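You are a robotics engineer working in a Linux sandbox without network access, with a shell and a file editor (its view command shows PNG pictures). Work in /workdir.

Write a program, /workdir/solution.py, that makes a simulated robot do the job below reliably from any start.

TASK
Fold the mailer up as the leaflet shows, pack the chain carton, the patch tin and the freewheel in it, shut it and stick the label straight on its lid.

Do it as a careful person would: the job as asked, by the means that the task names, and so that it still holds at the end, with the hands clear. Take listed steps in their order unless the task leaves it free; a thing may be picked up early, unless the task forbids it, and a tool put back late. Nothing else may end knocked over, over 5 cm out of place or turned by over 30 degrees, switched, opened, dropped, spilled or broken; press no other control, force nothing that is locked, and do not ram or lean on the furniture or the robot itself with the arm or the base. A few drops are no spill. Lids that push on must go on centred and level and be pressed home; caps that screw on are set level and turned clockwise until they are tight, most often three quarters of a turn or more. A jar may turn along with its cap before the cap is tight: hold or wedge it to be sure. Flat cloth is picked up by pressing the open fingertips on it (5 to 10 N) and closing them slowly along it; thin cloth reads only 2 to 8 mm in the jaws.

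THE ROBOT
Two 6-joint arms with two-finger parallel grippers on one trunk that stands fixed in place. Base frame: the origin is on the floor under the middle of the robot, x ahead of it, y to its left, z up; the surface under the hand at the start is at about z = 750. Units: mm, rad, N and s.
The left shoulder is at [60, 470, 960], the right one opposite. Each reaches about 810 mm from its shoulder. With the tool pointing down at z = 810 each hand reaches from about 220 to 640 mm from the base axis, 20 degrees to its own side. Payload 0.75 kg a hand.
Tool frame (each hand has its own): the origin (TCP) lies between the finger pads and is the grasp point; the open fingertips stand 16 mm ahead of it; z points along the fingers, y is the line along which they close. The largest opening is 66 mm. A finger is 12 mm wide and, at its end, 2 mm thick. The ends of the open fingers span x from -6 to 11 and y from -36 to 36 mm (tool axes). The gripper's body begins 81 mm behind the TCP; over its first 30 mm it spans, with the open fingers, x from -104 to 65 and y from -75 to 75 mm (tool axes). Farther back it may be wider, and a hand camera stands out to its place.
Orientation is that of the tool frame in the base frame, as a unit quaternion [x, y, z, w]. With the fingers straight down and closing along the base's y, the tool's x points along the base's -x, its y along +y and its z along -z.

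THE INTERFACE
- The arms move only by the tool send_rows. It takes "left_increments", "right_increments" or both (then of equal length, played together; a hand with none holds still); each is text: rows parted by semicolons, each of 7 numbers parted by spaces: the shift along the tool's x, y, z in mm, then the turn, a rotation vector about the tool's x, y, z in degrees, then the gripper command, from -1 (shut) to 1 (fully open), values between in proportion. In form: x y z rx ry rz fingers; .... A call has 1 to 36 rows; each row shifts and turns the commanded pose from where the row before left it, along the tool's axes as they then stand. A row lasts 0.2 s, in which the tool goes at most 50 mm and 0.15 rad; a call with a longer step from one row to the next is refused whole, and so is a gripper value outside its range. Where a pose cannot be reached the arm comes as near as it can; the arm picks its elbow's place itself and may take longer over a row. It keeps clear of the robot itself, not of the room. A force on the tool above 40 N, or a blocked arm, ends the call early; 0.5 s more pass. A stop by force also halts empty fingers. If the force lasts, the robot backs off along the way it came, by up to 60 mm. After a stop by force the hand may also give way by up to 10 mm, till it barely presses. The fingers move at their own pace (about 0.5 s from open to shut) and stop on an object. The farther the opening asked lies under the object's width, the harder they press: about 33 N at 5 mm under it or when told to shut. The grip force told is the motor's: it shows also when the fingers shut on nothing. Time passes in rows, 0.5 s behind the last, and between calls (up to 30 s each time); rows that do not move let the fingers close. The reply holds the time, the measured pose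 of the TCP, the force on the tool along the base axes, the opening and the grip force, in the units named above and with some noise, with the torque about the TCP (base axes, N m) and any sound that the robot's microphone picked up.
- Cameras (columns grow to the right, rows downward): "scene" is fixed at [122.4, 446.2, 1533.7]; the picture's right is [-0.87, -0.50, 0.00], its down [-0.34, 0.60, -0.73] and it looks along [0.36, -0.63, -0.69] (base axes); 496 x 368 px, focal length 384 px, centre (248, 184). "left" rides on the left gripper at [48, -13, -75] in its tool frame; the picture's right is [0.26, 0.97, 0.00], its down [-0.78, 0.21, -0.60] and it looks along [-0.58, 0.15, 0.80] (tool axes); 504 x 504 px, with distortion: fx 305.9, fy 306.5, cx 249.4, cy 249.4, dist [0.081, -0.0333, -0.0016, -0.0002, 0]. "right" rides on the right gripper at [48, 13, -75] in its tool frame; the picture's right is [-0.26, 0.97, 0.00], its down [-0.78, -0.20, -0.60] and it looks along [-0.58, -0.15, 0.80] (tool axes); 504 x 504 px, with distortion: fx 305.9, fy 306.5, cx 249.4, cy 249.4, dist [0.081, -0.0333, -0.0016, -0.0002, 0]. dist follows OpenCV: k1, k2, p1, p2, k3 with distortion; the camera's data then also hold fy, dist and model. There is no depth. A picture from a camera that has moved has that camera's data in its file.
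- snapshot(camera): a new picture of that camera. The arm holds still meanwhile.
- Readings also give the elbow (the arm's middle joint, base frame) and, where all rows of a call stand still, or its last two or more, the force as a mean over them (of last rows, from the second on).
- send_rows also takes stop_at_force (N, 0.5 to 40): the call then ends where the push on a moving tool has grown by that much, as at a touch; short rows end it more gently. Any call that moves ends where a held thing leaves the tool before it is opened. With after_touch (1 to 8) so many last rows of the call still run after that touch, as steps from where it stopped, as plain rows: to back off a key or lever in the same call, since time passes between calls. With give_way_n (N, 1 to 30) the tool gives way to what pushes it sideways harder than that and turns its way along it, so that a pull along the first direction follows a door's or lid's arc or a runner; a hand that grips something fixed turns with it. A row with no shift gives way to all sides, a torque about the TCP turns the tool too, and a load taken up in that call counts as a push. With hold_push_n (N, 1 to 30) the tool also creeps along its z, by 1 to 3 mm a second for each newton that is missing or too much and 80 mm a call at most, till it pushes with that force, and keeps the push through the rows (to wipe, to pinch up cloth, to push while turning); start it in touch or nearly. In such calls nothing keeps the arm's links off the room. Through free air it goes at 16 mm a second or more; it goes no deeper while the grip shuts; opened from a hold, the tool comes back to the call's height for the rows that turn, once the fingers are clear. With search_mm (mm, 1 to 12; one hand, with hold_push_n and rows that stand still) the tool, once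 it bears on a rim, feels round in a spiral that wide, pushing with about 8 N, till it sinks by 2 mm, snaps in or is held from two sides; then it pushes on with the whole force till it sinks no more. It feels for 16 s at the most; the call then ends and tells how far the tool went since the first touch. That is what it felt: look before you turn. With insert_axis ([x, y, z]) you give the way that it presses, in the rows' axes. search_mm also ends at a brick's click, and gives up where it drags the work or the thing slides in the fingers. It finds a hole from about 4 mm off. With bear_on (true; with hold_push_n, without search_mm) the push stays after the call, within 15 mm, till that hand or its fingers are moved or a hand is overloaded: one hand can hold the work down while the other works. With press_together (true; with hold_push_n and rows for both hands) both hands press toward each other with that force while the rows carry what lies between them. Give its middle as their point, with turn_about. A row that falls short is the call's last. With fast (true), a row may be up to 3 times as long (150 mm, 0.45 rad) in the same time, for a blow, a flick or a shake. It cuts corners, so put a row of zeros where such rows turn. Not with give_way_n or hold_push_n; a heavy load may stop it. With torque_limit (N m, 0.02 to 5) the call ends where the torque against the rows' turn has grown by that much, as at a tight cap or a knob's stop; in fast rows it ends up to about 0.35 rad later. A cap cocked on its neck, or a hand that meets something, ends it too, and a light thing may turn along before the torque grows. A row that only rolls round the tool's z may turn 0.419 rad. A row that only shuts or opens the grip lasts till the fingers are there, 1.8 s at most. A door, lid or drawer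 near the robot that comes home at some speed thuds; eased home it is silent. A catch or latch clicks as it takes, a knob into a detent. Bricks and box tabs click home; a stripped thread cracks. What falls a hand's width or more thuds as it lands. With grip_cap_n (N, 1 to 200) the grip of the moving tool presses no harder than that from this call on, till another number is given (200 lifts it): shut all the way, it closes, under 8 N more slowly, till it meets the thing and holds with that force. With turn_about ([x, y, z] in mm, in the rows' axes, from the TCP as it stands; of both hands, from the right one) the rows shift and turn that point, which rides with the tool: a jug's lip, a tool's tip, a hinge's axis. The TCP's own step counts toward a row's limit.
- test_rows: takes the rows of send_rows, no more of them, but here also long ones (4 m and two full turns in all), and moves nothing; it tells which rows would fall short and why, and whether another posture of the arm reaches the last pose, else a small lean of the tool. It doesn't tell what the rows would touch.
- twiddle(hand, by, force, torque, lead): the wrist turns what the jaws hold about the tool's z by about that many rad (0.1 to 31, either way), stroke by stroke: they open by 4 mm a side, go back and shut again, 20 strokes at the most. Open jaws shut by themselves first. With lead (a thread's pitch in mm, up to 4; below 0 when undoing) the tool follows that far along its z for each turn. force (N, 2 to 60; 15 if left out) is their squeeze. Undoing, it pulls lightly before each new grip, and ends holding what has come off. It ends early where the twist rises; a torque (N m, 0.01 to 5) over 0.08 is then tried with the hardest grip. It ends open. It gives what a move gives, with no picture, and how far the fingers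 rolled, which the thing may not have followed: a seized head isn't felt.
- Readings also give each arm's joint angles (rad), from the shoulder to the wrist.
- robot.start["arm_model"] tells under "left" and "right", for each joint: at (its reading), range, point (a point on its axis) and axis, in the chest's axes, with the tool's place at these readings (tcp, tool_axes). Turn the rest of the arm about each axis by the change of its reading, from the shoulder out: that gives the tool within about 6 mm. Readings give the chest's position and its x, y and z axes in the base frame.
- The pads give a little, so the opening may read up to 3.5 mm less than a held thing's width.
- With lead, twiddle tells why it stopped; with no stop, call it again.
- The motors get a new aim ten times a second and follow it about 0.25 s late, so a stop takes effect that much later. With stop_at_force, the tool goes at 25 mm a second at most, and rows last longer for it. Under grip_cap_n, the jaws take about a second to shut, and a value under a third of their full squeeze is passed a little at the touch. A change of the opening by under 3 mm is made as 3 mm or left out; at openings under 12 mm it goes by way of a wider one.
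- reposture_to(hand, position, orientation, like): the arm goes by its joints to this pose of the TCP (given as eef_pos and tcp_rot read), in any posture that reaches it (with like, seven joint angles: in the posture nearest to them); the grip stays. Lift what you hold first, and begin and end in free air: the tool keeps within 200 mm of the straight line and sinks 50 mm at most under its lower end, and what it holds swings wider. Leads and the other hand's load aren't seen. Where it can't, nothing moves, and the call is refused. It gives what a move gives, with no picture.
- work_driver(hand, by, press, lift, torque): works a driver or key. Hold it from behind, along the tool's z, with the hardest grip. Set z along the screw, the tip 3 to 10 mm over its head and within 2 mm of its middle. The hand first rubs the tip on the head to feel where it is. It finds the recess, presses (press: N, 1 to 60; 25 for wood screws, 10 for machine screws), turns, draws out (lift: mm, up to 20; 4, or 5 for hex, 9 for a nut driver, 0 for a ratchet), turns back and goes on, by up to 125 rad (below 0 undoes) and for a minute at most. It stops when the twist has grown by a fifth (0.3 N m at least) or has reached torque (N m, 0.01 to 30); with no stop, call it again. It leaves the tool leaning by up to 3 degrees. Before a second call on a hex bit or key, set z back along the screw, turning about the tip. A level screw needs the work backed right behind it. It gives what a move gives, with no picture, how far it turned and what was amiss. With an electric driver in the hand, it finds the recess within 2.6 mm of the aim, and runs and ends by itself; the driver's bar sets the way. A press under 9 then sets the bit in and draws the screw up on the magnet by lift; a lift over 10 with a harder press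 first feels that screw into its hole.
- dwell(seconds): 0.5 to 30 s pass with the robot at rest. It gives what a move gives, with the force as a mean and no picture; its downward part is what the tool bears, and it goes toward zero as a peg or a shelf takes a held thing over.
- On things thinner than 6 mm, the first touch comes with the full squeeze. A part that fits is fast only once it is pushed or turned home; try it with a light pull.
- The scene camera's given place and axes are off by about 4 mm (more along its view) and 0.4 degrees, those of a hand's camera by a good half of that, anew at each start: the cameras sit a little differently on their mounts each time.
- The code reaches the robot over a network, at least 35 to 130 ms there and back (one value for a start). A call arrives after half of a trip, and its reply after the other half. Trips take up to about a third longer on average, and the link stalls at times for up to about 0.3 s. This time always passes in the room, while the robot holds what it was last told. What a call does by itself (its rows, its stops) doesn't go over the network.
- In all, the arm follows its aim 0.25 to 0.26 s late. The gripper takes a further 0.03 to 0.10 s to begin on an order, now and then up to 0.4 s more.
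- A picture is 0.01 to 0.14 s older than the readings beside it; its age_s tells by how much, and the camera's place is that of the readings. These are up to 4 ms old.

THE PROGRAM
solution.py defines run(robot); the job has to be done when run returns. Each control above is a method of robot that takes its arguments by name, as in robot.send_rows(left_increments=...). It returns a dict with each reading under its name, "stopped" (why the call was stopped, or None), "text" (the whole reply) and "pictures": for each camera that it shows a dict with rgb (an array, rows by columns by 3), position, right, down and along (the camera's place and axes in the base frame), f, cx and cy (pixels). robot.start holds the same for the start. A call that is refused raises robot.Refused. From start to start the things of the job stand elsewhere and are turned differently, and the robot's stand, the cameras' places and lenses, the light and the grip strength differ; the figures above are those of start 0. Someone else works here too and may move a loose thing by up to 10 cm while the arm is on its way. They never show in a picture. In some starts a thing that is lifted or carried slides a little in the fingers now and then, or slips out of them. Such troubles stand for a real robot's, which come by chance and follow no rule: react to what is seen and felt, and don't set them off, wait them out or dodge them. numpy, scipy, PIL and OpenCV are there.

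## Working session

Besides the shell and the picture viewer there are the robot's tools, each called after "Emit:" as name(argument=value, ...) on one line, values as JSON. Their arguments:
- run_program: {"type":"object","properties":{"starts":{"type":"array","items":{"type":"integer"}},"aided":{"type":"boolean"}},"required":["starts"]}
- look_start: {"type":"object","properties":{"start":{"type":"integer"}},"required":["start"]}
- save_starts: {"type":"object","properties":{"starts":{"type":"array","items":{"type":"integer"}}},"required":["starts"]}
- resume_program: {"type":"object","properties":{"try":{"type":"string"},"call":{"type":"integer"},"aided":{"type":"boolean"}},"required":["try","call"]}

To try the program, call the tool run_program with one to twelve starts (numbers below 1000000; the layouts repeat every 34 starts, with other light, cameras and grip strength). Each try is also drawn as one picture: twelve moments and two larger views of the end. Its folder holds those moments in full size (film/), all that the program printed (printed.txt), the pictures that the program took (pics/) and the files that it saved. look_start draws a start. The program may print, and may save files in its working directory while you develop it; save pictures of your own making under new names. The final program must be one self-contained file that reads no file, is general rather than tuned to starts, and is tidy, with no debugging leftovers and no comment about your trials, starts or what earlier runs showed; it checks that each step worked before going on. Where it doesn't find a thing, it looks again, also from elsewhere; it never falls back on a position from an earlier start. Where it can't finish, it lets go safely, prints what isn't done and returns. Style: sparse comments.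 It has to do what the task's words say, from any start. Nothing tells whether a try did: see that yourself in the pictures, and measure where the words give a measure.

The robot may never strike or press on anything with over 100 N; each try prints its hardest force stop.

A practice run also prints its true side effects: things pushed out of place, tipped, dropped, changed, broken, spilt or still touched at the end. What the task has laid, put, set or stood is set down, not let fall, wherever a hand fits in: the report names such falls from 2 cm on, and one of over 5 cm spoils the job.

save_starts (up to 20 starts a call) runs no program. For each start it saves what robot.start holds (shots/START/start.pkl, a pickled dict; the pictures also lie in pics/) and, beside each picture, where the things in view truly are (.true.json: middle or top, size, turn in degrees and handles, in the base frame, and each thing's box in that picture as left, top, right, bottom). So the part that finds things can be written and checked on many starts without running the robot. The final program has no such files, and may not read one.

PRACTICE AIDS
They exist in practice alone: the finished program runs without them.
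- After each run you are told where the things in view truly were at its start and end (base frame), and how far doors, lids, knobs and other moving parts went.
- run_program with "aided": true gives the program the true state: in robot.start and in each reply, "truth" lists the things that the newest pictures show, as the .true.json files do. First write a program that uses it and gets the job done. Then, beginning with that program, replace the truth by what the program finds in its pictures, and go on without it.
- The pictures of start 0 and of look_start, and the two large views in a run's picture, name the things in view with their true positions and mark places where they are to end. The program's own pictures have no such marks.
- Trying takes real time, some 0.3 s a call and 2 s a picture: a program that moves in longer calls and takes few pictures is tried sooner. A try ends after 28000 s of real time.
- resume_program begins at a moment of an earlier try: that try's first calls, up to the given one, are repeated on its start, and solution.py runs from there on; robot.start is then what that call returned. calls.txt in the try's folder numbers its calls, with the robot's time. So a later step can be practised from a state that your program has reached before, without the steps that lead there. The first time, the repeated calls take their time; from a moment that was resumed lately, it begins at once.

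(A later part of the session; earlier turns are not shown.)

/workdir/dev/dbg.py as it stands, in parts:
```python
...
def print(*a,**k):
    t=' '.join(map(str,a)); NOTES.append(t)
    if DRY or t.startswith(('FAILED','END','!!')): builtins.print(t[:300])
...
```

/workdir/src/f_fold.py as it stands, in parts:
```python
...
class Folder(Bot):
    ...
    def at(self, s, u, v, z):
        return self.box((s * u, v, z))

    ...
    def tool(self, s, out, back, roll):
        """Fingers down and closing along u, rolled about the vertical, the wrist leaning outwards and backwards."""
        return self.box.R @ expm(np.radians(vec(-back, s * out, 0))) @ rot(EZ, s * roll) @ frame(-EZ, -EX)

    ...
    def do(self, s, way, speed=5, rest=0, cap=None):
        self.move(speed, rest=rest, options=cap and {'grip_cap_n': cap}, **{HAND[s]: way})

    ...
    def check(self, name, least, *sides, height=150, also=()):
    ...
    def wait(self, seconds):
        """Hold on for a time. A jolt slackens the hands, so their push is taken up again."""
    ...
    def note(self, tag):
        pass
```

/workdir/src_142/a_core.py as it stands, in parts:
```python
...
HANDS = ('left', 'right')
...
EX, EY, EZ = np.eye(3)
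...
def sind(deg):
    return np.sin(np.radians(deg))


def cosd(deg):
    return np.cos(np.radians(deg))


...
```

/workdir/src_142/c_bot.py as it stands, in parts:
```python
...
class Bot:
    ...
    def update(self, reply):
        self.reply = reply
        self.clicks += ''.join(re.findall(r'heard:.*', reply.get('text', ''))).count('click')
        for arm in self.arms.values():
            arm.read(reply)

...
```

```bash
cd /workdir && cat src/f_fold.py
```

```text
HAND = {-1: 'left', 1: 'right'}
FRONT, BACK = -1, 1
# Joint angles from which the hand cameras look at the table
PARK = .35, 0, 1.7, 0, 1.45, .35
STAND_BY, SECOND_VIEW = (.28, .24, 1.89, .67, 1.34, -1.15), (.59, -.12, 1.96, .72, 1.21, 0)
FIRST_VIEWS = {
    'left': ((.79, .12, 1.96, .93, 1.02, .01), (.78, .78, .78, .32, 1.78, -.96),
             (1.14, .32, 1.78, -1.17, .69, -.86), (1.14, .51, 1.28, .17, 1.23, 1.03)),
    'right': ((.03, -.11, 2.16, .83, 1.47, .01), (1.17, .47, 1.31, -.73, 1.7, -.91),
              (1.18, .59, .99, 0, 1.37, 1.77), (.05, 0, 2.17, 1.24, .71, 1.88))}
CLOSE_VIEWS = ((.15, .33, 2.05, 1.28, .89, 2.06), (.81, .79, .95, .11, 1.36, 2.78), (1.43, .33, 1.72, -.66, .69, 2.82),
               (1.42, .43, 1.68, -.86, 1.61, -.43), (.55, .63, 1.69, 1.15, 1.1, -.43))


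class Folder(Bot):
    """Strokes on the mailer. Side s is 1 for the right and -1 for the left; u counts outwards on that side."""

    def __init__(self, robot):
        super().__init__(robot)
        self.box, self.folds, self.back_upright = None, dict.fromkeys(PANELS, 0.0), None
        self.squeezed, self.rolled = {1: False, -1: False}, {1: False, -1: False}

    def at(self, s, u, v, z):
        return self.box((s * u, v, z))

    def towards(self, s, u, v, z):
        return self.box.R @ vec(s * u, v, z)

    def tool(self, s, out, back, roll):
        """Fingers down and closing along u, rolled about the vertical, the wrist leaning outwards and backwards."""
        return self.box.R @ expm(np.radians(vec(-back, s * out, 0))) @ rot(EZ, s * roll) @ frame(-EZ, -EX)

    def finger(self, s, u, v, z, R, opening, which=1):
        """The hand's pose that puts the tip of its outer (1) or inner (-1) finger at a point."""
        across = R[:, 1] * np.sign(R[:, 1] @ self.towards(s, which, 0, 0))
        return self.at(s, u, v, z) - across * opening / 2, R, opening

    def do(self, s, way, speed=5, rest=0, cap=None):
        self.move(speed, rest=rest, options=cap and {'grip_cap_n': cap}, **{HAND[s]: way})

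    def reach(self, s, pose, height, avoid=None):
        self.hop(height, avoid, **{HAND[s]: pose})

    def stand_by(self, *sides, height=150):
        self.hop(height, **{HAND[s]: (*self.arms[HAND[s]].true(vec(*STAND_BY))[:2], 66) for s in sides})

    def sense(self, *sides, height=150, loose=(), doubt=False, guesses=()):
        """Look where the mailer is and how far its loose parts stand up. The unexpected gets a look from elsewhere."""
        loose = [*loose] + [name for name, is_loose in (
            ('back', self.folds['back'] and not self.rolled[1]), ('lid', self.folds['back']),
            ('flap', self.folds['back'] and self.folds['lid'] < 80)) if is_loose]
        self.stand_by(*sides, height=height)
        views = [self.look(HAND[s]) for s in sides]
        place, folds, score = fit = track(views, self.box, self.folds, loose, 12)
        if doubt or score < .14 or any(abs(folds[name] - self.folds[name]) > 12 for name in loose):
            self.swing(**{HAND[s]: [SECOND_VIEW] for s in sides})
            views += [self.look(HAND[s]) for s in sides]
            self.swing(**{HAND[s]: [STAND_BY] for s in sides})
            place, folds, score = fit = track(views, self.box, self.folds, loose, 12)
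        fits = [fit, track(views, self.box, self.folds, loose, 114)] if score < .14 else [fit]
        fits += [track(views, self.box, {**self.folds, **guess}, (), 60) for guess in guesses]
        place, folds, score = max(fits, key=lambda fit: fit[2])
        self.score, self.views = score, len(views)
        if score < .09:
            raise Failed('the mailer is not to be seen')
        self.box, self.folds = place, folds
        return views

    def check(self, name, least, *sides, height=150, also=()):
        expected = self.folds
        for doubt in (False, True):
            self.folds = expected
            views = self.sense(*sides, height=height, loose=(name, *also), doubt=doubt)
            if self.folds[name] >= least:
                return views
        raise Failed('the %s has sprung back' % name)

    def advantage(self, views, folds):
        """How much better other folds fit the views than those that were found."""
        edges = [Edges(view) for view in views]
        return outline_score(edges, self.box, folds) - outline_score(edges, self.box, self.folds)

    def pinches(self, s):
        return 1.2 < self.arms[HAND[s]].width < 14

    def check_pinch(self, s):
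        if not self.pinches(s):
            raise Failed('the card is not between the fingers')

    def leaning(self, s, p):
        """Fingers pointing away from the shoulder as far as it takes to reach a point on the table."""
        out = (p - self.arms[HAND[s]].points[0]) * [1, 1, 0]
        tilt = np.interp(np.linalg.norm(out), (540, 620, 700, 750), (12, 28, 47, 58))
        return frame(unit(out) * sind(tilt) - EZ * cosd(tilt), np.cross(EZ, out))

    def from_shoulder(self, s, p):
        return np.linalg.norm(p[..., :2] - self.arms[HAND[s]].points[0, :2], axis=-1)

    def hold(self, s, u, v, lean, z=5, push=15):
        """Press the card to the table with the shut fingers."""
        p, arm = self.at(s, u, v, z), self.arms[HAND[s]]
        distance = np.linalg.norm(arm.aim[0] - p)
        if distance > 8 or not arm.push.any():
            height = 25 if distance < 90 else 150 if self.folds['right outer'] else 110
            self.reach(s, (p + 12 * EZ, self.tool(s, *lean), 0), height)
            self.do(s, [(p,), pushing(-push * EZ)], 8)

    def pry(self, s, u, v, radius, lift, roll, lean):
        """Lift an edge off the table: the outer finger closes on it with a light, steady push and rises."""
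        def pose(z, out=0):
            R = self.tool(s, 8.5 + lean * max(z, 0) / lift, 0, roll)
            return self.finger(s, u + out - radius + np.sqrt(radius ** 2 - z ** 2), v, z + level, R, 58)[:2]

        arm, inwards, level = self.arms[HAND[s]], self.towards(s, -1, 0, 0), 0
        self.do(s, [(*pose(8, 8), 58, 0 * EZ), pose(-1, 8), pushing(-4 * EZ)], 6)
        level = max(arm.pose[0][2] - arm.aim[0][2] - 3, 0)
        for down in (3, 0, -2):
            self.do(s, [(*pose(-1), 0, 4 * inwards - down * EZ)], 3, rest=4, cap=4)
            self.note('closed')
            if arm.width < 58:
                break
        self.do(s, [pushing(4 * inwards)] + [pose(z) for z in (0, 1, 2, 3, 4, 5.5, 7, 9, *range(11, lift + 1, 3))], 5)
        self.note('pried')

    def stand_up(self, s, u, v, radius, lift, roll, grip):
        """Stand a flat panel upright by its outer edge and pinch it."""
        def beside(z):
            return self.finger(s, u + 8, v, z, self.tool(s, 8.5, 0, roll), 58)

        self.reach(s, beside(12), 80)
        self.pry(s, u, v, radius, lift, roll, 0)
        for _ in range(3):
            self.do(s, [(*beside(lift - 3), 0 * EZ)], 8)
            self.pry(s, u, v, radius, lift, roll, 9)
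            p, R, _ = self.finger(s, u - .58 * radius, v, lift, self.tool(s, 16, 0, roll), 40)
            self.do(s, [(p, R, None, 0 * EZ), grip], 4, rest=4)
            self.note('stood')
            if self.arms[HAND[s]].width < 25:
                self.do(s, [jaws(9), PAUSE, jaws(0)], rest=4, cap=200)
                if self.arms[HAND[s]].width > 1.2:
                    return
            self.do(s, [(self.at(s, u - 25, v, 75), None, 58), beside(70)], 15)
        raise Failed('the card does not come up')

    def stand_ear(self, s, end, lean):
        R = self.tool(s, 0, lean, 180)
        grip = self.on_ear(s, end, 0, 90, R)
        ear = self.folds[HAND[s] + (' back ear' if end == BACK else ' front ear')]
        if ear < 55:
            return self.stand_up(s, 142.5, end * 84, 52, 23, 165, grip)
        p = self.on_ear(s, end, 0, ear, R)[0]
        self.reach(s, (p + 45 * EZ, R, 50), 90)
        self.do(s, [(p,), (*grip, 0)], 8, rest=4)
        self.check_pinch(s)

    def fold_back_ear(self, s):
        self.hold(-s, 0, 82, (30, 13, -115))
        self.stand_ear(s, BACK, 0)
        self.hold(-s, 47, 20, (32, -1, -119))
        tips = (93, 32, 2), (80, 30, 5), (66, 22, 8), (57, 14, 8), (54, 8, 8)
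        way = [self.finger(s, u, 84, z, self.tool(s, out, 0, 180), 36) for u, z, out in tips]
        self.do(s, way + [pushing(-6 * EZ)], 7)
        self.wait(6)
        self.note('pressed')
        self.do(s, [(*way[3], 0 * EZ), way[2], way[1], self.finger(s, 110, 84, 45, self.tool(s, 0, 0, 180), 66)], 15)
        self.folds[HAND[s] + ' back ear'] = 102
        self.check(HAND[s] + ' back ear', 82, 1, -1, height=100)

    def on_ear(self, s, end, wall, ear, R, r=26, l=41):
        """The hand's place for a pinch r from the wall's crease and l from the ear's."""
        n = l * sind(ear)
        v, z = 56.5 + r * cosd(wall) - n * sind(wall), 1.3 + r * sind(wall) + n * cosd(wall)
        return self.at(s, 90 + l * cosd(ear), end * v, z) + 5 * R[:, 2], R

    def raise_front(self):
        """Swing the front wall up by its pinched ear, pushing down past halfway, and open the ear again."""
        self.hold(1, 20, -76, (35, 12, -112))
        self.stand_ear(-1, FRONT, -20)
        self.hold(1, 30, -25, (35, 10, -125))
        way = []
        for wall in range(10, 91, 10):
            R = self.tool(-1, 0, np.interp(wall, (0, 45, 60, 90), (-20, 25, 25, 0)), 180)
            up = np.interp(wall, (10, 25, 40, 60, 90), (2, 1, -2, -8, -10))
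            inwards = np.interp(wall, (10, 40, 60, 90), (1, 4, 3, 0))
            way.append((*self.on_ear(-1, FRONT, wall, 90, R), 0, self.towards(-1, 0, inwards, up)))
        self.do(-1, way, 5)
        self.note('raise')
        self.do(-1, [(*self.on_ear(-1, FRONT, 90, ear, self.tool(-1, 0, 0, ear + 90)), 0, -9 * max(sind(ear), 0) * EZ)
                     for ear in range(75, -46, -15)], 8)
        self.wait(2)
        self.do(-1, [jaws(50)], rest=2)
        self.folds.update({'front': 50, 'left front ear': -8})
        self.check('front', 33, 1, -1, height=120, also=['left front ear'])

    def overfold_front(self):
        """Card springs back, so the wall is held well past upright for a while."""
        def pose(wall, off=0):
            if wall < 90:
                v, z = -63 * cosd(wall) - np.interp(wall, (55, 90), (20, 3)), 63 * sind(wall) - 26
            else:
                v, z = -43 * cosd(wall) - 3 * sind(wall), 1.3 + 43 * sind(wall) - 3 * cosd(wall)
            lean = (np.interp(wall, (60, 97), x) for x in ((23, 31), (19, 12), (5, -89)))
            return self.at(-1, -9, v - 56.5 - off, z), self.tool(-1, *lean), 0

        self.hold(1, 55, 26, (25, 0, -85))
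        start = np.clip(self.folds['front'], 48, 70)
        self.reach(-1, pose(start, 16), 100)
        angles = np.linspace(start, 156, 13)
        self.do(-1, [(*pose(a), self.towards(-1, 0, sind(a), cosd(a)) * a / 30) for a in angles], 6)
        self.wait(15)
        self.note('over')
        self.do(-1, [(*pose(a), 0 * EZ) for a in (139, 122, 105, 97)] + [(pose(70)[0],)], 10)
        self.folds.update({'front': 90, 'left front ear': -12, 'right front ear': -24})
        self.check('front', 70, 1, -1, height=120, also=['left front ear', 'right front ear'])

    def fold_front_ear(self, s):
        def pose(ear):
            return self.on_ear(s, FRONT, 89, ear, self.tool(s, 0, 0, max(ear, -12) - 90), 38, 38)

        name = HAND[s] + ' front ear'
        self.hold(-s, 66, 23, (31, 7, -82))
        poses = [pose(ear) for ear in np.linspace(self.folds[name], 163, 12)]
        self.reach(s, (*poses[0], 46), 90)
        self.do(s, [jaws(0)], rest=4)
        self.check_pinch(s)
        self.do(s, poses[1:], 8)
        self.wait(10)
        self.note('ear over')
        self.do(s, [pose(ear) for ear in (148, 133, 118, 104)] + [jaws(36)], 12, rest=1)
        self.folds[name] = 92
        self.check(name, 72, 1, -1, height=120, also=['front', HAND[-s] + ' front ear'])

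    def about_back(self, pose, angle):
        crease, Q = self.at(1, 0, 56.5, 1.3), rot(self.box.R[:, 0], angle)
        return crease + Q @ (pose[0] - crease), Q @ pose[1]

    def raise_back(self):
        """Turn the back wall up by its left ear, in several grips, as the wrist has room for 45 degrees at a time.
        The last grip keeps clear of the front ear."""
        wall = min(self.folds['back'], 85)
        for i, (ear, r, l) in enumerate(((76, 39, 39), (76, 37, 39), (88, 41, 32))[np.searchsorted((12, 22), wall):]):
            R = rot(self.towards(-1, 0, -1, 0), 90 - ear) @ self.tool(-1, 0, min(15 + wall, 60), 180)
            p, R = grip = self.about_back((self.on_ear(-1, BACK, 0, ear, R, r, l)[0], R), wall)
            p = p + self.towards(-1, -1, 0, 0) * l * sind(self.folds['left back ear'] - ear) / 2
            turn = min(47, 87 - wall)
            if not i:
                self.reach(-1, (p - 25 * R[:, 2], R, 44), 80 + wall)
            self.do(-1, [(p, R, 44, 0 * EZ), (*grip, 0)], 8, rest=4)
            self.note('pinched')
            self.check_pinch(-1)
            self.do(-1, [(*self.about_back(grip, a), 0, -3 * EZ) for a in np.linspace(0, turn, 7)[1:]], 5, rest=1)
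            self.note('turned')
            if ear < 80:
                self.wait(8)
                self.do(-1, [(*self.about_back(grip, 35), 0, 0 * EZ), jaws(44)], 8, rest=2)
                wall = self.folds['back'] = (wall + 34) / 2
                self.folds['left back ear'] = 84
                self.note('free')
        R = self.about_back(grip, min(turn, np.interp(self.box.origin[0], (315, 340), (34, 47))))[1]
        self.back_upright = self.about_back(grip, 92 - wall)[0], R
        self.press_back()

    def press_back(self):
        """Press the back wall on to its stop, just past upright. A light grip lets the ear turn between the fingers."""
        self.do(-1, [PAUSE, PAUSE, (*self.back_upright, None, -20 * EZ)], 4, rest=3, cap=16)
        self.do(-1, [PAUSE], cap=200)
        self.note('stop')

    def ease_back(self, angle):
        """Let the back wall off its stop. An arm that sags has to be sent higher."""
        arm = self.arms['left']
        seated = arm.pose
        p, R = self.about_back(seated, -angle)
        for lift in (0, 3, 6, 9):
            self.do(-1, [(p + lift * EZ, R, None, -8 * EZ)], rest=2)
            self.note('eased')
            if arm.pose[0][2] - seated[0][2] > angle / 5:
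                break
        self.folds['back'] = 92 - angle

    def lift_side(self, s):
        """Kink a side so that its edge stays off the table, then get a finger under it and swing it up."""
        def tip(angle, r, out, back=0):
            return self.finger(s, 93.3 + r * cosd(angle), -15, r * sind(angle), self.tool(s, out, back, 0), 58)

        outer, top, inner = (HAND[s] + ' ' + name for name in ('outer', 'top', 'inner'))
        if self.rolled[-s]:
            self.steady_by_side(-s)
        else:
            self.hold(-s, 66, 23, (31, 7, -82))
        self.reach(s, tip(5, 139, 8.5), 80 + 2 * self.folds[outer])
        if self.folds[outer] + self.folds[inner] < 9:
            self.pry(s, 224.3, -15, 66, 44, 0, 0)
            self.do(s, [(*tip(17, 136, 10), 0 * EZ)], 7, cap=200)
        self.do(s, [tip(6, 138, 24), tip(1.2, 134, 30)], 7)
        self.note('side')
        swing = (1.2, 125, 30), (4, 122, 30), (11, 121, 30), (25, 121, 32), (45, 121, 32), (60, 119, 32)
        self.do(s, [tip(*x) for x in swing], 5)
        self.note('swung')
        # A fingertip that slid down the raised card would drag it along, so the card is let down first
        under = (45, 121, 34), (29, 121, 42), (19, 100, 44), (12, 76, 44), (11, 58, 44), (25, 57, 40, -4)
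        self.do(s, [tip(*x) for x in under], 7)
        self.note('under')
        way = [tip(*x) for x in ((40, 57, 32, -8), (60, 58, 30, -12), (80, 58, 22, -21), (99, 58, 16, -24))]
        self.do(s, way, 5)
        self.note('side')
        self.wait(4)
        self.do(s, way[-2:-4:-1] + [tip(48, 85, 32, -5), tip(42, 145, 34), (self.at(s, 195, -20, 150), None, 66)], 12)
        self.folds.update({outer: 48, top: 3, inner: 5})
        views = self.check(outer, 22, *[s] if self.rolled[-s] else [s, -s])
        flat = {**self.folds, outer: 0, top: 0, inner: 0}
        if self.advantage(views, flat) > 0:
            self.folds = flat
            raise Failed('the side still lies flat')

    def inner_finger(self, s, tips):
        return [self.finger(s, u, -2, z, self.tool(s, out, -12, 180), w, -1) for u, z, out, w in tips]

    def upright_side(self, s):
        tips = (218, 50), (193, 70), (166, 93), (138, 106), (112, 104), (99, 90)
        way = self.inner_finger(s, [(u, z, 10, 56) for u, z in tips])
        self.reach(s, way[0], 150)
        self.do(s, way[1:], 7)
        self.note('upright')

    def push_side(self, s, *steps):
        """Steps of the inner fingertip: (u, z, push inwards, push downwards)."""
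        poses = self.inner_finger(s, [(u, z, 12, 56) for u, z, _, _ in steps])
        self.do(s, [(*pose, self.towards(s, -step[2], 0, -step[3])) for pose, step in zip(poses, steps)], 3)
        self.note('curl')

    def curl_side(self, s):
        """Bend the wall's top over by a level push. Dragged downwards, the weaker crease beyond would give instead."""
        self.do(s, self.inner_finger(s, [(109, 90, 12, 56), (107, 85, 12, 56)]), 4, rest=1)
        self.push_side(s, (92, 84, 7, 0), (86, 83, 10, 0), (81, 80, 10, 1), (77, 74, 7, 4))

    def finish_curl(self, s):
        """A finger that lags is stuck on the unbent wall, and goes again a little further in."""
        arm = self.arms[HAND[s]]
        inside, beside = self.inner_finger(s, [(68, 52, 10, 56), (90, 74, 12, 56)])
        for _ in range(3):
            self.push_side(s, (72, 67, 7, 5), (69, 59, 5, 6))
            if arm.pose[0][2] - arm.aim[0][2] < 8:
                self.do(s, [(*inside, self.towards(s, -2, 0, -4))], 4, rest=1)
                self.note('inside')
                if np.linalg.norm(arm.pose[0] - arm.aim[0]) < 10:
                    return
            self.do(s, [(*beside, 0 * EZ)], 5)
            self.box = Place(*self.at(s, -3, 0, 0)[:2], self.box.xyt[2])
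            self.curl_side(s)
        raise Failed('the top of the side does not bend')

    def regain_side(self, s):
        """A rolled wall that was let go springs half open: push it upright and bring the inner finger down on it."""
        tips = ((150, 44, 22, 64), (134, 40, 22, 62), (120, 46, 22, 54), (106, 51, 22, 48), (94, 52, 20, 42),
                (94, 52, 8, 40), (95, 42, 4, 40))
        way = [self.finger(s, u, -2, z, self.tool(s, out, -12, 170), w) for u, z, out, w in tips]
        self.reach(s, way[0], 150)
        self.do(s, way[1:], 4)
        self.note('regained')

    def roll_side(self, s):
        way = self.inner_finger(s, [(63, 40, 6, 54), (62, 28, 3, 50), (66, 18, 0, 40)])
        self.do(s, [(*way[0], 0 * EZ)], 4)
        self.wait(6)
        self.note('curl')
        self.do(s, way[1:], 6)
        squeeze = (84, 17, 30), (85, 18, 22), (87, 19, 14)
        self.do(s, [(self.at(s, u, -4, z), None, w) for u, z, w in squeeze], 1.2, rest=2)
        self.squeezed[s] = True
        for name, angle in ('outer', 90), ('top', 72), ('inner', 108), ('front ear', 90), ('back ear', 90):
            self.folds[HAND[s] + ' ' + name] = angle
        self.note('squeezed')

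    def pinch_foot(self, s, z):
        """The inner wall's tabs slide along the floor only while the fingers don't bear down on it."""
        arm = self.arms[HAND[s]]
        slack = max(arm.width - 12, 0)
        self.do(s, [(self.at(s, 88 - slack / 2, -4, z + 6), None, 24 + slack, 0 * EZ), PAUSE,
                    (self.at(s, 88 - slack / 2, -4, z),), (self.at(s, 88, -4, z), None, 0)], rest=5, cap=200)
        self.note('low')
        for lift in (3, 6, 9):
            if arm.width > 12:
                self.do(s, [(self.at(s, 88, -4, z + lift),)], rest=2)
                self.note('low')

    def click_tabs(self, s):
        """Pinch the rolled wall's foot over the slots, stroke it down with a light grip, and press it home."""
        for grip in (15, 20, 12, 17):
            self.pinch_foot(s, 14)
            self.pinch_foot(s, 10)
            if not self.pinches(s):
                return self.do(s, [jaws(50), PAUSE, (self.at(s, 80, -4, 100),)], 12)
            self.do(s, [jaws(15), PAUSE, (self.at(s, 88, -4, 36),)], rest=1)
            self.do(s, [jaws(0)], rest=7, cap=grip)
            with suppress(Failed):
                self.do(s, [(self.at(s, 88, -4, 18), None, None, -20 * EZ)], 2, rest=1)
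            self.note('push')
            if self.locked(s):
                break
        self.do(s, [EASE, jaws(24), PAUSE, (self.at(s, 89, -4, 80),), jaws(0), PAUSE, PAUSE], 12, cap=200)
        self.do(s, [(self.at(s, 88, -4, 68),)], 4)
        with suppress(Failed):
            self.do(s, [pushing(-31 * EZ)], rest=3)
        self.note('push')
        self.do(s, [EASE, (self.at(s, 89, -4, 80),), jaws(24), PAUSE], 12)

    def lock_side(self, s):
        for _ in range(3):
            if self.squeezed[s]:
                self.regain_side(s)
            self.roll_side(s)
            self.click_tabs(s)
            if self.locked(s):
                return
        raise Failed('the tabs do not click')

    def locked(self, s):
        """Two clicks tell that both tabs of a side are home."""
        if self.clicks > 1:
            self.rolled[s] = True
            h = HAND[s]
            self.folds.update({'front': 90, 'back': 90, h + ' outer': 90, h + ' top': 86, h + ' inner': 94})
        return self.rolled[s]

    def hold_side(self, s, height=150, push=8):
        self.reach(s, (self.at(s, 90, -30, 80), self.tool(s, 0, -15, 180), 30), height)
        self.do(s, [(self.at(s, 90, -20, 38),), jaws(0), PAUSE, PAUSE, PAUSE, pushing(-push * EZ)], 12)
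        self.check_pinch(s)

    def steady_by_side(self, s):
        if self.arms[HAND[s]].opening:
            self.hold_side(s)
            self.sense(-s)

    def free_side(self, s):
        self.do(s, [EASE, jaws(30), PAUSE, (self.at(s, 90, -32, 85),)], 12)

    def roll_right_side(self):
        """The back wall has to be held up till the rolled side locks its ear."""
        if self.locked(1):
            return
        held = self.folds['back'] < 50
        if held:
            self.hold(1, 45, 4, (15, -15, 177))
        self.raise_back()
        self.ease_back(5)
        if held:
            self.do(1, [EASE, (self.at(1, 52, 3, 50),), (self.at(1, 100, -16, 135),)], 15)
        before = self.box
        self.check('back', 65, 1, also=['right outer'])
        # The pinched ear keeps the mailer from sliding sideways
        self.box = Place(*before(before.local(self.box.origin) * EY)[:2], self.box.xyt[2])
        if self.squeezed[1]:
            self.press_back()
            self.ease_back(2)
        else:
            self.upright_side(1)
            self.press_back()
            self.curl_side(1)
            self.ease_back(3)
            self.finish_curl(1)
        self.lock_side(1)
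        self.hold_side(1, 80)
        self.do(-1, [EASE, jaws(30)], rest=3)
        p, R = self.arms['left'].aim
        self.do(-1, [(p - 50 * R[:, 2],), (self.at(-1, 130, -25, 100),)], 15)
        self.sense(-1)

    def roll_left_side(self):
        if self.locked(-1):
            return
        self.steady_by_side(1)
        if not self.squeezed[-1]:
            self.upright_side(-1)
            self.curl_side(-1)
            self.finish_curl(-1)
        self.lock_side(-1)
        self.sense(-1)

    def wait(self, seconds):
        """Hold on for a time. A jolt slackens the hands, so their push is taken up again."""
        holds = {h: [(arm.goal, arm.opening, arm.push)] * 3 for h, arm in self.arms.items()}
        for _ in range(3):
            began = self.reply['clock']
            self.update(self.robot.dwell(seconds=max(seconds, .5)))
            if not self.reply['stopped']:
                return
            seconds -= self.reply['clock'] - began - .5
            for arm in self.arms.values():
                arm.settle()
            self.play(holds)
        raise Failed('the hands cannot keep their hold')

    def note(self, tag):
        pass
```

```bash
cd /workdir && cat dev/mk.py dev/dbg.py dev/e48.py dev/e61.py dev/e60.py 2>/dev/null | head -200; ls runs | tail -30; grep -n "" runs/144_start339/notes.txt | sed -n 18,40p | cut -c1-200
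```

```text
import sys,glob,pickle,base64,py_compile,zlib
# mk.py exp.py [run call]
s=''.join(open(f).read() for f in sorted(glob.glob('/workdir/src/*.py')))+open('/workdir/dev/dbg.py').read()
if len(sys.argv)>2:
    run=glob.glob('/workdir/runs/'+(sys.argv[2] if '_' in sys.argv[2] else '%03d_*'%int(sys.argv[2])))[0]; n=int(sys.argv[3])
    st,states=pickle.load(open(run+'/states.pkl','rb'))
    R=dict(states[n],n=n,start=st)
    s=s.replace('RESUME=None','import zlib\nRESUME=pickle.loads(zlib.decompress(base64.b64decode(%r)))'%base64.b64encode(zlib.compress(pickle.dumps(R))))
    print(run.split('/')[-1],n)
s+=open(sys.argv[1]).read()
open('/workdir/solution.py','w').write(s); py_compile.compile('/workdir/solution.py',doraise=True)


import pickle, base64, copy, re
CHECK=False
np.set_printoptions(suppress=True, precision=1, linewidth=220)
RESUME=None
import builtins
NOTES=[]
def print(*a,**k):
    t=' '.join(map(str,a)); NOTES.append(t)
    if DRY or t.startswith(('FAILED','END','!!')): builtins.print(t[:300])
DRY=False; QUIET=(); PEEK=()
def pk(v): return ('N',tuple(v)) if isinstance(v,Pinch) else ('P',v.xyt) if isinstance(v,Place) else {k:pk(x) for k,x in v.items()} if isinstance(v,dict) else v
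def unpk(v): return Pinch(*v[1]) if isinstance(v,tuple) and len(v)==2 and isinstance(v[0],str) and v[0]=='N' else Place(*v[1]) if isinstance(v,tuple) and len(v)==2 and isinstance(v[0],str) and v[0]=='P' else {k:unpk(x) for k,x in v.items()} if isinstance(v,dict) else v
class Log:
    def __init__(s, robot):
        s.r=robot; s.start=robot.start; s.Refused=robot.Refused; s.T={}; s.n=0; s.states={}; s.b=None; s.V={}; s.log=[]
        if RESUME:
            s.n=RESUME['n']; s.start=RESUME['start']; s.T=RESUME['T']
            for p in s.start['pictures'].values(): p.setdefault('rgb',np.full((504,504,3),40,np.uint8))
        s.see(robot.start); s.log.append((s.n,'start',{},robot.start))
    def see(s,r):
        for t in r.get('truth',[]): s.T[t['name']]=t
        s.fresh={t['name'] for t in r.get('truth',[])}
    def __getattr__(s, n):
        def f(**k):
            if n=='send_rows' and CHECK:
                t=s.r.test_rows(**{a:v for a,v in k.items() if a.endswith('increments')})['text']; s.n+=1
                if 'every row' not in t: print('!!',s.n+1,re.sub(r'(row \d+), [\d, ]*',r'\1.. ',t)[:170])
            r=getattr(s.r,n)(**k); s.n+=1; s.log.append((s.n,n,k,r if n=='snapshot' else {a:v for a,v in r.items() if a!='pictures'})); s.see(r); s.keep(); return r
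        return f
    def keep(s):
        if s.b: s.states[s.n]=copy.deepcopy(dict(arms={h:vars(a) for h,a in s.b.arms.items()},V=s.V,T=s.T,mem={k:pk(v) for k,v in vars(s.b).items() if k not in ('robot','reply','arms')}))
    def save(s):
        st=dict(s.start); st['pictures']={c:{k:v for k,v in p.items() if k!='rgb'} for c,p in st['pictures'].items()}
        open('notes.txt','w').write('\n'.join(NOTES)+'\n')
        pickle.dump(s.log,open('log.pkl','wb')); pickle.dump((st,s.states),open('states.pkl','wb'))
    def place(s):
        m=s.T['mailer']; return Place(m['centre'][0],m['centre'][1],np.radians(m['yaw']))
    def angles(s):
        ab=lambda n:''.join(w[0] for w in n.split()[1:]).upper()
        m=s.T['mailer']
        return '[%d %d %d y%d t%d] '%(*m['centre'],m['yaw'],m['tilt'])+' '.join('%s%d'%(ab(n),round(t['now'])) for n,t in sorted(s.T.items()) if 'now' in t and abs(t['now'])>1.5 and n in s.fresh)
def side(b,s='right'):
    T=b.robot.T; a=[T['mailer %s %s'%(s,x)]['now'] for x in ('outer wall','wall top','inner wall')]; c=np.cumsum(a)
    print('   tab u%.1f z%.1f'%(93.3+cosd(c)@[63,6.8,64.3],1.3+sind(c)@[63,6.8,64.3]))
def say(b,place,tag='',hands=HANDS):
    o='%d %s'%(b.robot.n,tag)
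    for h in hands:
        a=b.arms[h]; o+=' %s %s e%s F%s w%.0f'%(h[0],place.local(a.pose[0]),(a.pose[0]-a.aim[0])@place.R,np.round(np.array(b.reply[h+'_force'])@place.R).astype(int),a.width)
    print(o,b.robot.angles() if 'mailer' in b.robot.T else '',' '.join(l[:70] for l in b.reply['text'].split('\n') if not l.startswith(('left','right','chest','clock'))))
def guarded(f):
    def run(robot):
        raw=robot.start; robot=Log(robot); b=robot.b=Dev(robot)
        if RESUME:
            for h,a in b.arms.items(): vars(a).update({k:v for k,v in RESUME['arms'][h].items() if k!='eye'})
            robot.V=RESUME['V']; vars(b).update(unpk(RESUME.get('mem',{})))
            if 'left_eef_pos' in raw: b.update(raw)
        try: f(b,robot,robot.V)
        except Failed as e:
            import traceback; print('FAILED',robot.n,e,[f.name for f in traceback.extract_tb(e.__traceback__)][2:5])
        finally: print('END',robot.n,b.reply['clock'],robot.angles() if 'mailer' in robot.T else ''); robot.save()
    return run
NAMES={n:('mailer '+{'front':'front wall','back':'back wall','lid':'lid','flap':'tuck flap'}.get(n,n.replace('outer','outer wall').replace('inner','inner wall').replace('top','wall top').replace('wing','lid wing'))) for n in PANELS if n!='base'}
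AB={n:''.join(w[0] for w in n.split()).upper() if ' ' in n else {'front':'F','back':'B','lid':'LID','flap':'FLAP'}.get(n) for n in PANELS}
AB.update({h+' '+e+' ear':h[0].upper()+e[0].upper() for h in HANDS for e in ('front','back')})
class Dev(Job):
    last='left'
    def note(s,tag,hands=None):
        s.robot.keep()
        if tag.startswith('!!'): print('!!',s.robot.n,tag[3:230]); return
        if not DRY and (tag not in QUIET) and s.box:
            if tag in PEEK: s.look(s.last)
            say(s,s.box,tag,[h for h in HANDS if h==s.last] if hands is None else hands)
            if tag in ('squeezed','low','push') and 'mailer' in s.robot.T: side(s,s.last)
    def do(s,side,*a,**k):
        s.last=HAND[side]; Folder.do(s,side,*a,**k)
    def roll_side(s,x):
        if DRY: s.folds.update({HAND[x]+' '+n:0 for n in ('outer','top','inner')})
        Job.roll_side(s,x)
        if DRY: s.clicks=2
    def gauge(s,*a):
        Job.gauge(s,*a)
        if 'mailer' in s.robot.T:
            s.robot.V['d']=s.box.xyt-s.robot.place().xyt; print('cal',s.robot.V['d']*[1,1,57.3])
    def survey(s):
        v=Job.survey(s); print(s.robot.n,'survey',{n[:5]:(*p.xyt[:2].astype(int).tolist(),int(p.xyt[2]*57.3)) for n,p in s.items.items()}); return v
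    def sense(s,*sides,**k):
        if DRY:
            s.stand_by(*sides,height=k.get('height',150)); s.swing(**{HAND[x]:[SECOND_VIEW,STAND_BY] for x in sides}); return []
        prior=s.box.xyt,dict(s.folds); s.score=0; s.views=0
        try: return Job.sense(s,*sides,**k)
        finally:
            s.robot.V.setdefault('senses',[]).append((s.robot.n,s.views,*prior))
            o=''
            if 'mailer' in s.robot.T:
                s.look('scene'); e=(s.box.xyt-here(s).xyt)*[1,1,57.3]
                o='err %s '%e+' '.join('%s%+d'%(AB[n],s.folds[n]-s.robot.T[t]['now']) for n,t in NAMES.items() if t in s.robot.fresh and abs(s.folds[n]-s.robot.T[t]['now'])>5)
            s.note('== t%d v%d s%.2f %s |'%(s.reply['clock'],s.views,s.score,o),[])
def here(b):
    t=b.robot.place().xyt; return Place(*(t+b.robot.V.get('d',0)))
def item(b,n):
    t=b.robot.T[n]; return Place(*t['centre'][:2],np.radians(t['yaw']))
def inbox(b):
    for n in ITEMS:
        t=b.robot.T[n]; print('  ',n,b.box.local(vec(*t['centre'])),t['yaw']+90,t['tilt'],n in b.robot.fresh)
TRAY={'front':90,'back':90,**{h+' '+n:a for h in HANDS for n,a in (('outer',90),('top',86),('inner',94),('front ear',90),('back ear',90))}}
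QUIET=()
@guarded
def run(b,robot,V):
    b.fold()
    b.fill()
    b.close()
    b.label()
QUIET=()
@guarded
def run(b,robot,V):
    b.box=Place(*BOX)
    b.upright_side(1)
    b.press_back()
    b.curl_side(1)
    b.ease_back(3)
    b.finish_curl(1)
    b.roll_side(1)
    b.click_tabs(1)
    print('!! clicks',b.clicks)
BOX=[356.40530519788797, -32.47143476023712, -1.5969762655748114]
QUIET=()
@guarded
def run(b,robot,V):
    def peek(t):
        b.look('right'); b.note(t,HANDS)
    peek('begin')
    b.box = Place(*b.box.xyt)
    b.upright_side(1); peek('up')
    b.press_back(); peek('pressed')
    s=1
    b.do(s, b.inner_finger(s, [(109, 90, 12, 56), (107, 85, 12, 56)]), 4, rest=1); peek('ready')
    b.push_side(s, (92, 84, 7, 0), (86, 83, 10, 0)); peek('half')
    b.push_side(s, (81, 80, 10, 1), (77, 74, 7, 4)); peek('curled')
    b.look('left'); b.look('scene')
140_start312
141_start310
142_start318
142_start319
142_start320
142_start321
142_start322
142_start323
142_start324
142_start325
142_start326
142_start327
142_start328
142_start329
143_start319
144_start319
144_start330
144_start331
144_start332
144_start333
144_start334
144_start335
144_start336
144_start337
144_start338
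144_start339
144_start340
145_start339
146_start339
147_start319
18:119 pried r [112.4  95.1  30. ] e[3.  3.6 2.9] F[ 9 -3 -2] w52 [346 -25 752 y-89 t0] RBE29 
19:122 closed r [118.6  93.4   4.1] e[3.8 1.9 0.9] F[15 -9  5] w50 [346 -25 752 y-89 t0] RBE9 
20:123 pried r [107.4  92.2  35.4] e[-3.   0.7  4. ] F[-3  6 -4] w32 [346 -25 752 y-89 t0] RBE52 
21:124 stood r [92.8 85.6 34.6] e[ 2.8  3.1 -2.7] F[ 6 -6  0] w3 [345 -24 752 y-91 t0] RBE88 
22:129 pressed r [38.1 88.5 10.6] e[1.9 4.5 0.1] F[ 6 -4  9] w36 [344 -25 751 y-90 t0] RBE172 
23:134 == t323 v2 s0.19 err [ 1.5 -2.5 -0.3]  | [344 -25 751 y-90 t0] RBE102 
24:139 closed l [-119.1   92.8    4.2] e[-4.4  1.3  1.1] F[-12  -6  10] w53 [344 -26 752 y-90 t0] RBE102 
25:140 pried l [-111.9   94.6   30. ] e[-2.4  3.1  2.9] F[-8 -2 -2] w53 [345 -26 752 y-91 t0] LBE29 RBE102 
26:143 closed l [-116.2   92.4    4.8] e[-1.4  0.9  1.6] F[-14 -10   5] w54 [345 -26 752 y-91 t0] LBE9 RBE102 
27:144 pried l [-107.2   90.9   33.6] e[ 3.2 -0.6  2.2] F[ 0  3 -3] w40 [346 -27 752 y-91 t0] LBE45 RBE102 
28:145 stood l [-90.1  85.1  38.7] e[-0.1  2.6  1.4] F[-6 -5  2] w3 [346 -27 752 y-91 t0] LBE88 RBE102 
29:150 pressed l [-37.5  87.9  10.5] e[-1.4  3.9 -0. ] F[-9 -7  8] w36 [346 -27 751 y-91 t0] LBE172 RBE102 
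30:155 == t384 v2 s0.21 err [ 0.5 -2.   0.3]  | [346 -27 751 y-91 t0] LBE102 RBE102 
31:160 closed l [-119.3  -75.2    4.7] e[-4.5  1.3  1.6] F[-19  -5  12] w56 [346 -26 751 y-91 t0] RBE102 
32:161 pried l [-115.6  -75.7   27.5] e[-6.1  0.8  0.3] F[-12  -1   0] w52 [347 -27 752 y-91 t0] LFE26 RBE102 
33:164 closed l [-119.6  -74.9    4.2] e[-4.9  1.6  1.1] F[-20  -5  12] w53 [347 -27 752 y-91 t0] LFE7 RBE102 
34:165 pried l [-108.9  -76.1   35. ] e[1.5 0.4 3.6] F[ 4  4 -3] w36 [347 -27 752 y-91 t0] LFE49 RBE102 
35:166 stood l [-91.5 -78.8  35.6] e[-1.5  2.  -2. ] F[-8  0  0] w3 [347 -27 752 y-91 t0] LFE91 RBE102 
36:170 raise l [-89.6 -17.7  30.8] e[ 0.4 -2.2  8.5] F[4 2 9] w2 [350 -31 751 y-94 t0] FW70 LBE102 LFE89 RBE102 
37:177 == t450 v2 s0.20 err [ 0.5 -2.   0. ]  | [346 -28 751 y-91 t0] LBE102 LFE-6 RBE102 
38:182 over l [ 10.5 -17.2  29.6] e[1.5 1.2 8.1] F[2 1 3] w0 [353 -26 751 y-93 t0] FW146 LBE102 LFE-29 RBE102 RFE-26 stops so far: 1, the hardest at 40 N stopped (right hand): the force on the tool pa
39:191 == t487 v4 s0.20 err [ 1.5 -2.5  0.3]  | [372 -30 751 y-93 t0] FW76 LFE-6 RBE102 RFE-9 stops so far: 1, the hardest at 40 N
40:207 == t541 v2 s0.19 err [ 0.6 -1.8 -0.5]  | [354 -26 752 y-91 t0] LBE102 LFE-6 RBE102 RFE-9 stops so far: 1, the hardest at 40 N
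```

```bash
cd /workdir && cat src/a_core.py
```

```text
"""Folds a flat mailer, packs three things in it, shuts it and labels it. Units are mm, N and s."""
import re
from collections import namedtuple
from contextlib import suppress
from functools import cached_property
from itertools import product

import cv2
import numpy as np
from scipy.ndimage import gaussian_filter1d
from scipy.optimize import least_squares
from scipy.spatial.transform import Rotation as Rot

TABLE = 750.0
HANDS = ('left', 'right')
SIDE = {'left': -1, 'right': 1}
JOINTS = [0, 1, 3, 4, 5, 6]
EX, EY, EZ = np.eye(3)


class Failed(Exception):
    pass


def vec(*v):
    return np.array(v, float)


def unit(v):
    v = np.asarray(v, float)
    return v / np.linalg.norm(v)


def sind(deg):
    return np.sin(np.radians(deg))


def cosd(deg):
    return np.cos(np.radians(deg))


def expm(w):
    a = np.sqrt(w @ w)
    if a < 1e-12:
        return np.eye(3)
    x, y, z = w / a
    K = np.array([[0, -z, y], [z, 0, -x], [-y, x, 0]])
    return np.eye(3) + np.sin(a) * K + (1 - np.cos(a)) * K @ K


def logm(R):
    return Rot.from_matrix(R).as_rotvec()


def rot(axis, deg):
    return expm(unit(axis) * np.radians(deg))


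def frame(z, y):
    z = unit(z)
    y = unit(np.asarray(y, float) - z * np.dot(y, z))
    return np.column_stack([np.cross(y, z), y, z])


def cross(a, b):
    return a[..., [1, 2, 0]] * b[..., [2, 0, 1]] - a[..., [2, 0, 1]] * b[..., [1, 2, 0]]


TIP = vec(4.7, 0, 16)
# The gripper's bulk behind its fingertips, as boxes in the tool's axes
BULK = np.array([((-25, -76, -117), (21, 76, -90)), ((-120, -23, -157), (-70, 23, -110)),
                 ((-80, -38, -215), (30, 38, -117)), ((20, -28, -112), (64, 28, -88))], float)
TRUNK_EDGE = np.array([(x, y, z) for x, z in ((178, 838), (178, 808), (148, 838)) for y in range(-600, 600, 12)], float)


def gap(p, R, points):
    """The least distance of points from the bulk of a hand at a pose."""
    local = ((points - p) @ R)[:, None]
    return np.linalg.norm(local - np.clip(local, BULK[:, 0], BULK[:, 1]), axis=2).min()


class Arm:
    """Kinematics of one arm. Poses are those of the point between the fingertips."""
    STIFFNESS = vec(150, 320, 330, 50, 115, 30) * 1000

    def __init__(self, name, start):
        self.name = name
        m = start['arm_model'][name]
        self.at = np.array(m['at'])[JOINTS]
        self.limits = np.array(m['range'])[JOINTS]
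        self.axes = np.array([unit(m['axis'][j]) for j in JOINTS])
        self.points = np.array(m['point'])[JOINTS] + vec(0, 0, round(start['chest position'][2]))
        self.tcp = np.array(m['tcp']) + vec(0, 0, round(start['chest position'][2]))
        self.tool = Rot.from_matrix(np.array(m['tool_axes']).T).as_matrix()
        self.offset = np.zeros(6)
        self.mount = np.zeros(6)
        self.balance = np.ones(3)
        self.read(start)
        self.opening = 66.0
        self.settle()

    def settle(self):
        """Take the measured pose as the commanded one."""
        self.cmd, self.push = self.raw, np.zeros(3)
        self.goal = self.q.copy()
        self.lag = np.zeros(6)

    def stall(self):
        """Take it that the command has stopped short where the arm is."""
        self.goal = self.q.copy()
        self.cmd = self.fk(self.q - self.lag)[:2]

    def fk(self, q):
        R, t = np.eye(3), np.zeros(3)
        axes, points = np.empty((6, 3)), np.empty((6, 3))
        for j in range(6):
            axes[j], points[j] = R @ self.axes[j], R @ self.points[j] + t
            Q = expm(axes[j] * (q[j] - self.at[j]))
            R, t = Q @ R, Q @ (t - points[j]) + points[j]
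        p = R @ self.tcp + t
        return p, R @ self.tool, cross(axes, p - points).T, axes.T

    def true(self, q):
        p, R, Jp, Jr = self.fk(q + self.offset)
        return p + R @ TIP, R, Jp + cross(Jr.T, R @ TIP).T, Jr

    def ik(self, p, R, q):
        q = q.copy()
        for _ in range(40):
            p0, R0, Jp, Jr = self.true(q)
            e = np.r_[p - p0, 200 * logm(R @ R0.T)]
            if np.abs(e).max() < .02:
                break
            J = np.vstack([Jp, 200 * Jr])
            d = np.linalg.solve(J.T @ J + np.eye(6), J.T @ e)
            q += d * min(1, .3 / np.abs(d).max())
        return q, np.abs(e).max()

    def posture(self, p, R):
        """Joint angles for a pose, with the elbow up and the wrist unflipped; None if out of reach."""
        for roll in (0, 2, -2):
            q, miss = self.ik(p, R, vec(np.arctan2(*(p - self.points[0])[1::-1]), .4, 1.3, 0, 1.2, roll))
            if q[4] < 0:
                q[3:] = q[3] + np.pi, -q[4], q[5] + np.pi
            q[3:] = (q[3:] + np.pi) % (2 * np.pi) - np.pi
            if miss < 1 and self.margin(q) > 0:
                return q
        return None

    def margin(self, q):
        """How far the joints are from their limits, less a little for safety."""
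        return min((q - self.limits[:, 0]).min(), (self.limits[:, 1] - q).min()) - .03

    def read(self, reply):
        n = self.name
        self.raw = np.array(reply[n + '_eef_pos']), Rot.from_quat(reply[n + '_tcp_rot']).as_matrix()
        q = np.array(reply[n + '_joint angles'])[JOINTS]
        p, _, Jp, _ = self.fk(q)
        self.q = q + Jp.T @ np.linalg.solve(Jp @ Jp.T + 3e3 * np.eye(3), self.raw[0] - p)
        self.width = reply[n + '_gripper_width']

    @property
    def pose(self):
        return self.true(self.q)[:2]

    @property
    def aim(self):
        return self.true(self.goal)[:2]

    def friction(self, q):
        """How far the joints rest off their command after turning up and after turning down."""
        p, R = self.fk(q)[:2]
        reach = np.linalg.norm((p - 200 * R[:, 2] - self.points[1])[:2]) - 450
        return vec(-2.5, -11 + .028 * reach, -8, -2, 0, -3) / 1000, vec(2.5, 27 + .075 * reach, 7.5, 2, 7, 3) / 1000

    def trim(self, gain):
        """Put a miss in free air down to the command, so that the next row makes up for it."""
        p0, R0 = self.fk(self.goal)[:2]
        p1, R1 = self.fk(self.goal + gain * (self.q - self.goal))[:2]
        self.cmd = self.cmd[0] + p1 - p0, R1 @ R0.T @ self.cmd[1]

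    def row(self, q, opening, push):
        """One row towards joint angles q, leading each joint by its friction and by what it takes to push."""
        lo, hi = self.friction(q)
        self.lag = np.clip(self.lag - (q - self.goal) * (hi - lo) / .004, lo, hi)
        self.goal, self.opening, self.push = q, opening, push
        p1, R1 = self.fk(q - self.lag + push @ self.true(q)[2] / self.STIFFNESS)[:2]
        p0, R0 = self.cmd
        shift, turn = R0.T @ (p1 - p0), logm(R0.T @ R1)
        shift *= min(1, 49.5 / max(np.linalg.norm(shift), 1e-9))
        turn *= min(1, .148 / max(np.linalg.norm(turn), 1e-9))
        row = np.round(np.r_[shift, np.degrees(turn), opening / 33 - 1], 3)
        self.cmd = p0 + R0 @ row[:3], R0 @ expm(np.radians(row[3:6]))
        return ' '.join('%.3f' % x for x in row)


def camera_pose(pic):
    R = np.column_stack([pic['right'], pic['down'], pic['along']])
    return np.array(pic['position'], float), Rot.from_matrix(R).as_matrix()


def project(pic, X, pose):
    c = (np.asarray(X, float) - pose[0]) @ pose[1]
    z = np.maximum(c[..., 2], 1e-3)
    x, y = c[..., 0] / z, c[..., 1] / z
    if 'dist' in pic:
        k1, k2, p1, p2, k3 = pic['dist']
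        r2 = np.minimum(x * x + y * y, 2.0)
        k = 1 + k1 * r2 + k2 * r2 ** 2 + k3 * r2 ** 3
        x, y = x * k + 2 * p1 * x * y + p2 * (r2 + 2 * x * x), y * k + p1 * (r2 + 2 * y * y) + 2 * p2 * x * y
    return np.clip(np.stack([pic['f'] * x + pic['cx'], pic.get('fy', pic['f']) * y + pic['cy']], -1), -9999, 9999)


def sample(img, px):
    px = px.astype(np.float32)
    shape = px.shape[:-1]
    px = px.reshape(shape[0], -1, 2)
    return cv2.remap(img, px[..., 0], px[..., 1], cv2.INTER_LINEAR).reshape(shape + img.shape[2:])


def nudge(pose, x):
    return pose[0] + x[:3], expm(x[3:6]) @ pose[1]
```

```bash
cd /workdir && cat > dev/e63.py <<'EOF'
QUIET=()
@guarded
def run(b,robot,V):
    self=b
    def pose(wall, off=0):
        if wall < 90:
            v, z = -63 * cosd(wall) - np.interp(wall, (55, 90), (20, 3)), 63 * sind(wall) - 26
        else:
            v, z = -43 * cosd(wall) - 3 * sind(wall), 1.3 + 43 * sind(wall) - 3 * cosd(wall)
        lean = (np.interp(wall, (60, 97), x) for x in ((23, 31), (19, 12), (5, -89)))
        return self.at(-1, -9, v - 56.5 - off, z), self.tool(-1, *lean), 0
    print('!! t',b.reply['clock'])
    self.wait(15)
    print('!! t',b.reply['clock'],robot.n)
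    self.note('over',HANDS)
    self.do(-1, [(*pose(a), 0 * EZ) for a in (139, 122, 105, 97)] + [(pose(70)[0],)], 10)
    self.folds.update({'front': 90, 'left front ear': -12, 'right front ear': -24})
    self.check('front', 70, 1, -1, height=120, also=['left front ear', 'right front ear'])
EOF
python dev/mk.py dev/e63.py 144_start339 181; sed -n 178,186p runs/144_start339/calls.txt | cut -c1-200
```

```text
144_start339 181
178 458.1 s send_rows
179 460.2 s send_rows
180 464.0 s send_rows
181 471.4 s send_rows
182 472.1 s dwell
183 474.9 s send_rows
184 481.8 s send_rows
185 481.9 s snapshot
186 482.0 s snapshot
```

Emit:
resume_program(try="144_start339", call=181, aided=true)

```text
start 339: the program ran to its end; ended at 501 s after 8 calls; force stops 1, the hardest at 40 N; side effects: none; picture: runs/148_start339/film.png
truly, at the start (base frame, mm): mailer middle [329.0, -145.0, 751.0], turned -118.0 degrees; chain carton middle [473.0, 114.0, 759.0], turned -71.0 degrees; mailer inside top [332.0, -147.0, 753.0], turned -118.0 degrees; patch tin middle [609.0, 244.0, 758.0], turned 51.0 degrees; freewheel middle [275.0, 234.0, 758.0], turned -99.0 degrees; label middle [536.0, -489.0, 825.0], turned -115.0 degrees; mailer left front ear middle [306.0, -3.0, 751.0], turned to -0.0 degrees (shut 90.0, open 0.0); mailer right back ear middle [352.0, -287.0, 751.0], turned to 0.0 degrees (shut 90.0, open 0.0); mailer back wall middle [407.0, -186.0, 751.0], turned to -0.0 degrees (shut 90.0, open 0.0); mailer right outer wall middle [271.0, -255.0, 751.0], turned to -0.0 degrees (shut 90.0, open 0.0); mailer right wall top middle [254.0, -286.0, 751.0], turned to 0.0 degrees (shut 90.0, open 0.0); mailer left inner wall middle [420.0, 27.0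, 751.0], turned to 0.0 degrees (shut 90.0, open 0.0); mailer left wall top middle [404.0, -3.0, 751.0], turned to 0.0 degrees (shut 90.0, open 0.0); mailer right lid wing middle [434.0, -319.0, 751.0], turned to 0.0 degrees (shut 90.0, open 0.0); mailer left outer wall middle [387.0, -34.0, 751.0], turned to -0.0 degrees (shut 90.0, open 0.0); mailer lid middle [483.0, -226.0, 751.0], turned to -0.0 degrees (shut 90.0, open 0.0)
truly, at the end (base frame, mm): mailer middle [354.0, -26.0, 751.0], turned -93.0 degrees; chain carton middle [423.0, 294.0, 759.0], turned 180.0 degrees; mailer inside top [358.0, -26.0, 753.0], turned -93.0 degrees; patch tin middle [609.0, 244.0, 758.0], turned 51.0 degrees; freewheel middle [541.0, 283.0, 758.0], turned -96.0 degrees; label middle [536.0, -489.0, 825.0], turned -115.0 degrees; mailer right inner wall middle [343.0, -220.0, 752.0], turned to -0.1 degrees (shut 90.0, open 0.0); mailer right wall top middle [345.0, -185.0, 752.0], turned to -0.1 degrees (shut 90.0, open 0.0); mailer left inner wall middle [364.0, 168.0, 752.0], turned to 0.0 degrees (shut 90.0, open 0.0); mailer right front ear middle [284.0, -136.0, 781.0], turned to -14.2 degrees (shut 90.0, open 0.0); mailer right outer wall middle [347.0, -150.0, 752.0], turned to 0.5 degrees (shut 90.0, open 0.0); mailer left wall top middle [363.0, 134.0, 752.0], turned to -0.1 degrees (shut 90.0, open 0.0); mailer right back ear middle [435.0, -115.0, 776.0], turned to 102.0 degrees (shut 90.0, open 0.0); mailer left front ear middle [300.0, 92.0, 782.0], turned to -6.1 degrees (shut 90.0, open 0.0); mailer left outer wall middle [361.0, 99.0, 752.0], turned to 0.1 degrees (shut 90.0, open 0.0); mailer right lid wing middle [522.0, -141.0, 752.0], turned to 0.8 degrees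 (shut 90.0, open 0.0)
truly, parts that move: mailer left front ear turns from 90 (shut) to 0 (open) degrees: -0 at the start, -44.6 to 90.7 on the way, -6.1 at the end; mailer right back ear turns from 90 (shut) to 0 (open) degrees: 0 at the start, -0.1 to 172 on the way, 102 at the end; mailer back wall turns from 90 (shut) to 0 (open) degrees: -0 at the start, -0 to 0.1 on the way, 0 at the end; mailer right outer wall turns from 90 (shut) to 0 (open) degrees: -0 at the start, -0 to 1.2 on the way, 0.5 at the end; mailer right wall top turns from 90 (shut) to 0 (open) degrees: 0 at the start, -0.1 to 0 on the way, -0.1 at the end; mailer left inner wall turns from 90 (shut) to 0 (open) degrees: 0 at the start, 0 to 0.1 on the way, 0 at the end; mailer left wall top turns from 90 (shut) to 0 (open) degrees: 0 at the start, -0.1 to 0 on the way, -0.1 at the end; mailer right lid wing turns from 90 (shut) to 0 (open) degrees: 0 at the start, 0 to 0.8 on the way, 0.8 at the end
!! t 471.4
!! t 488.7 184
END 189 498.4 [354 -26 751 y-93 t0] LFE-6 RBE102 RFE-14
```

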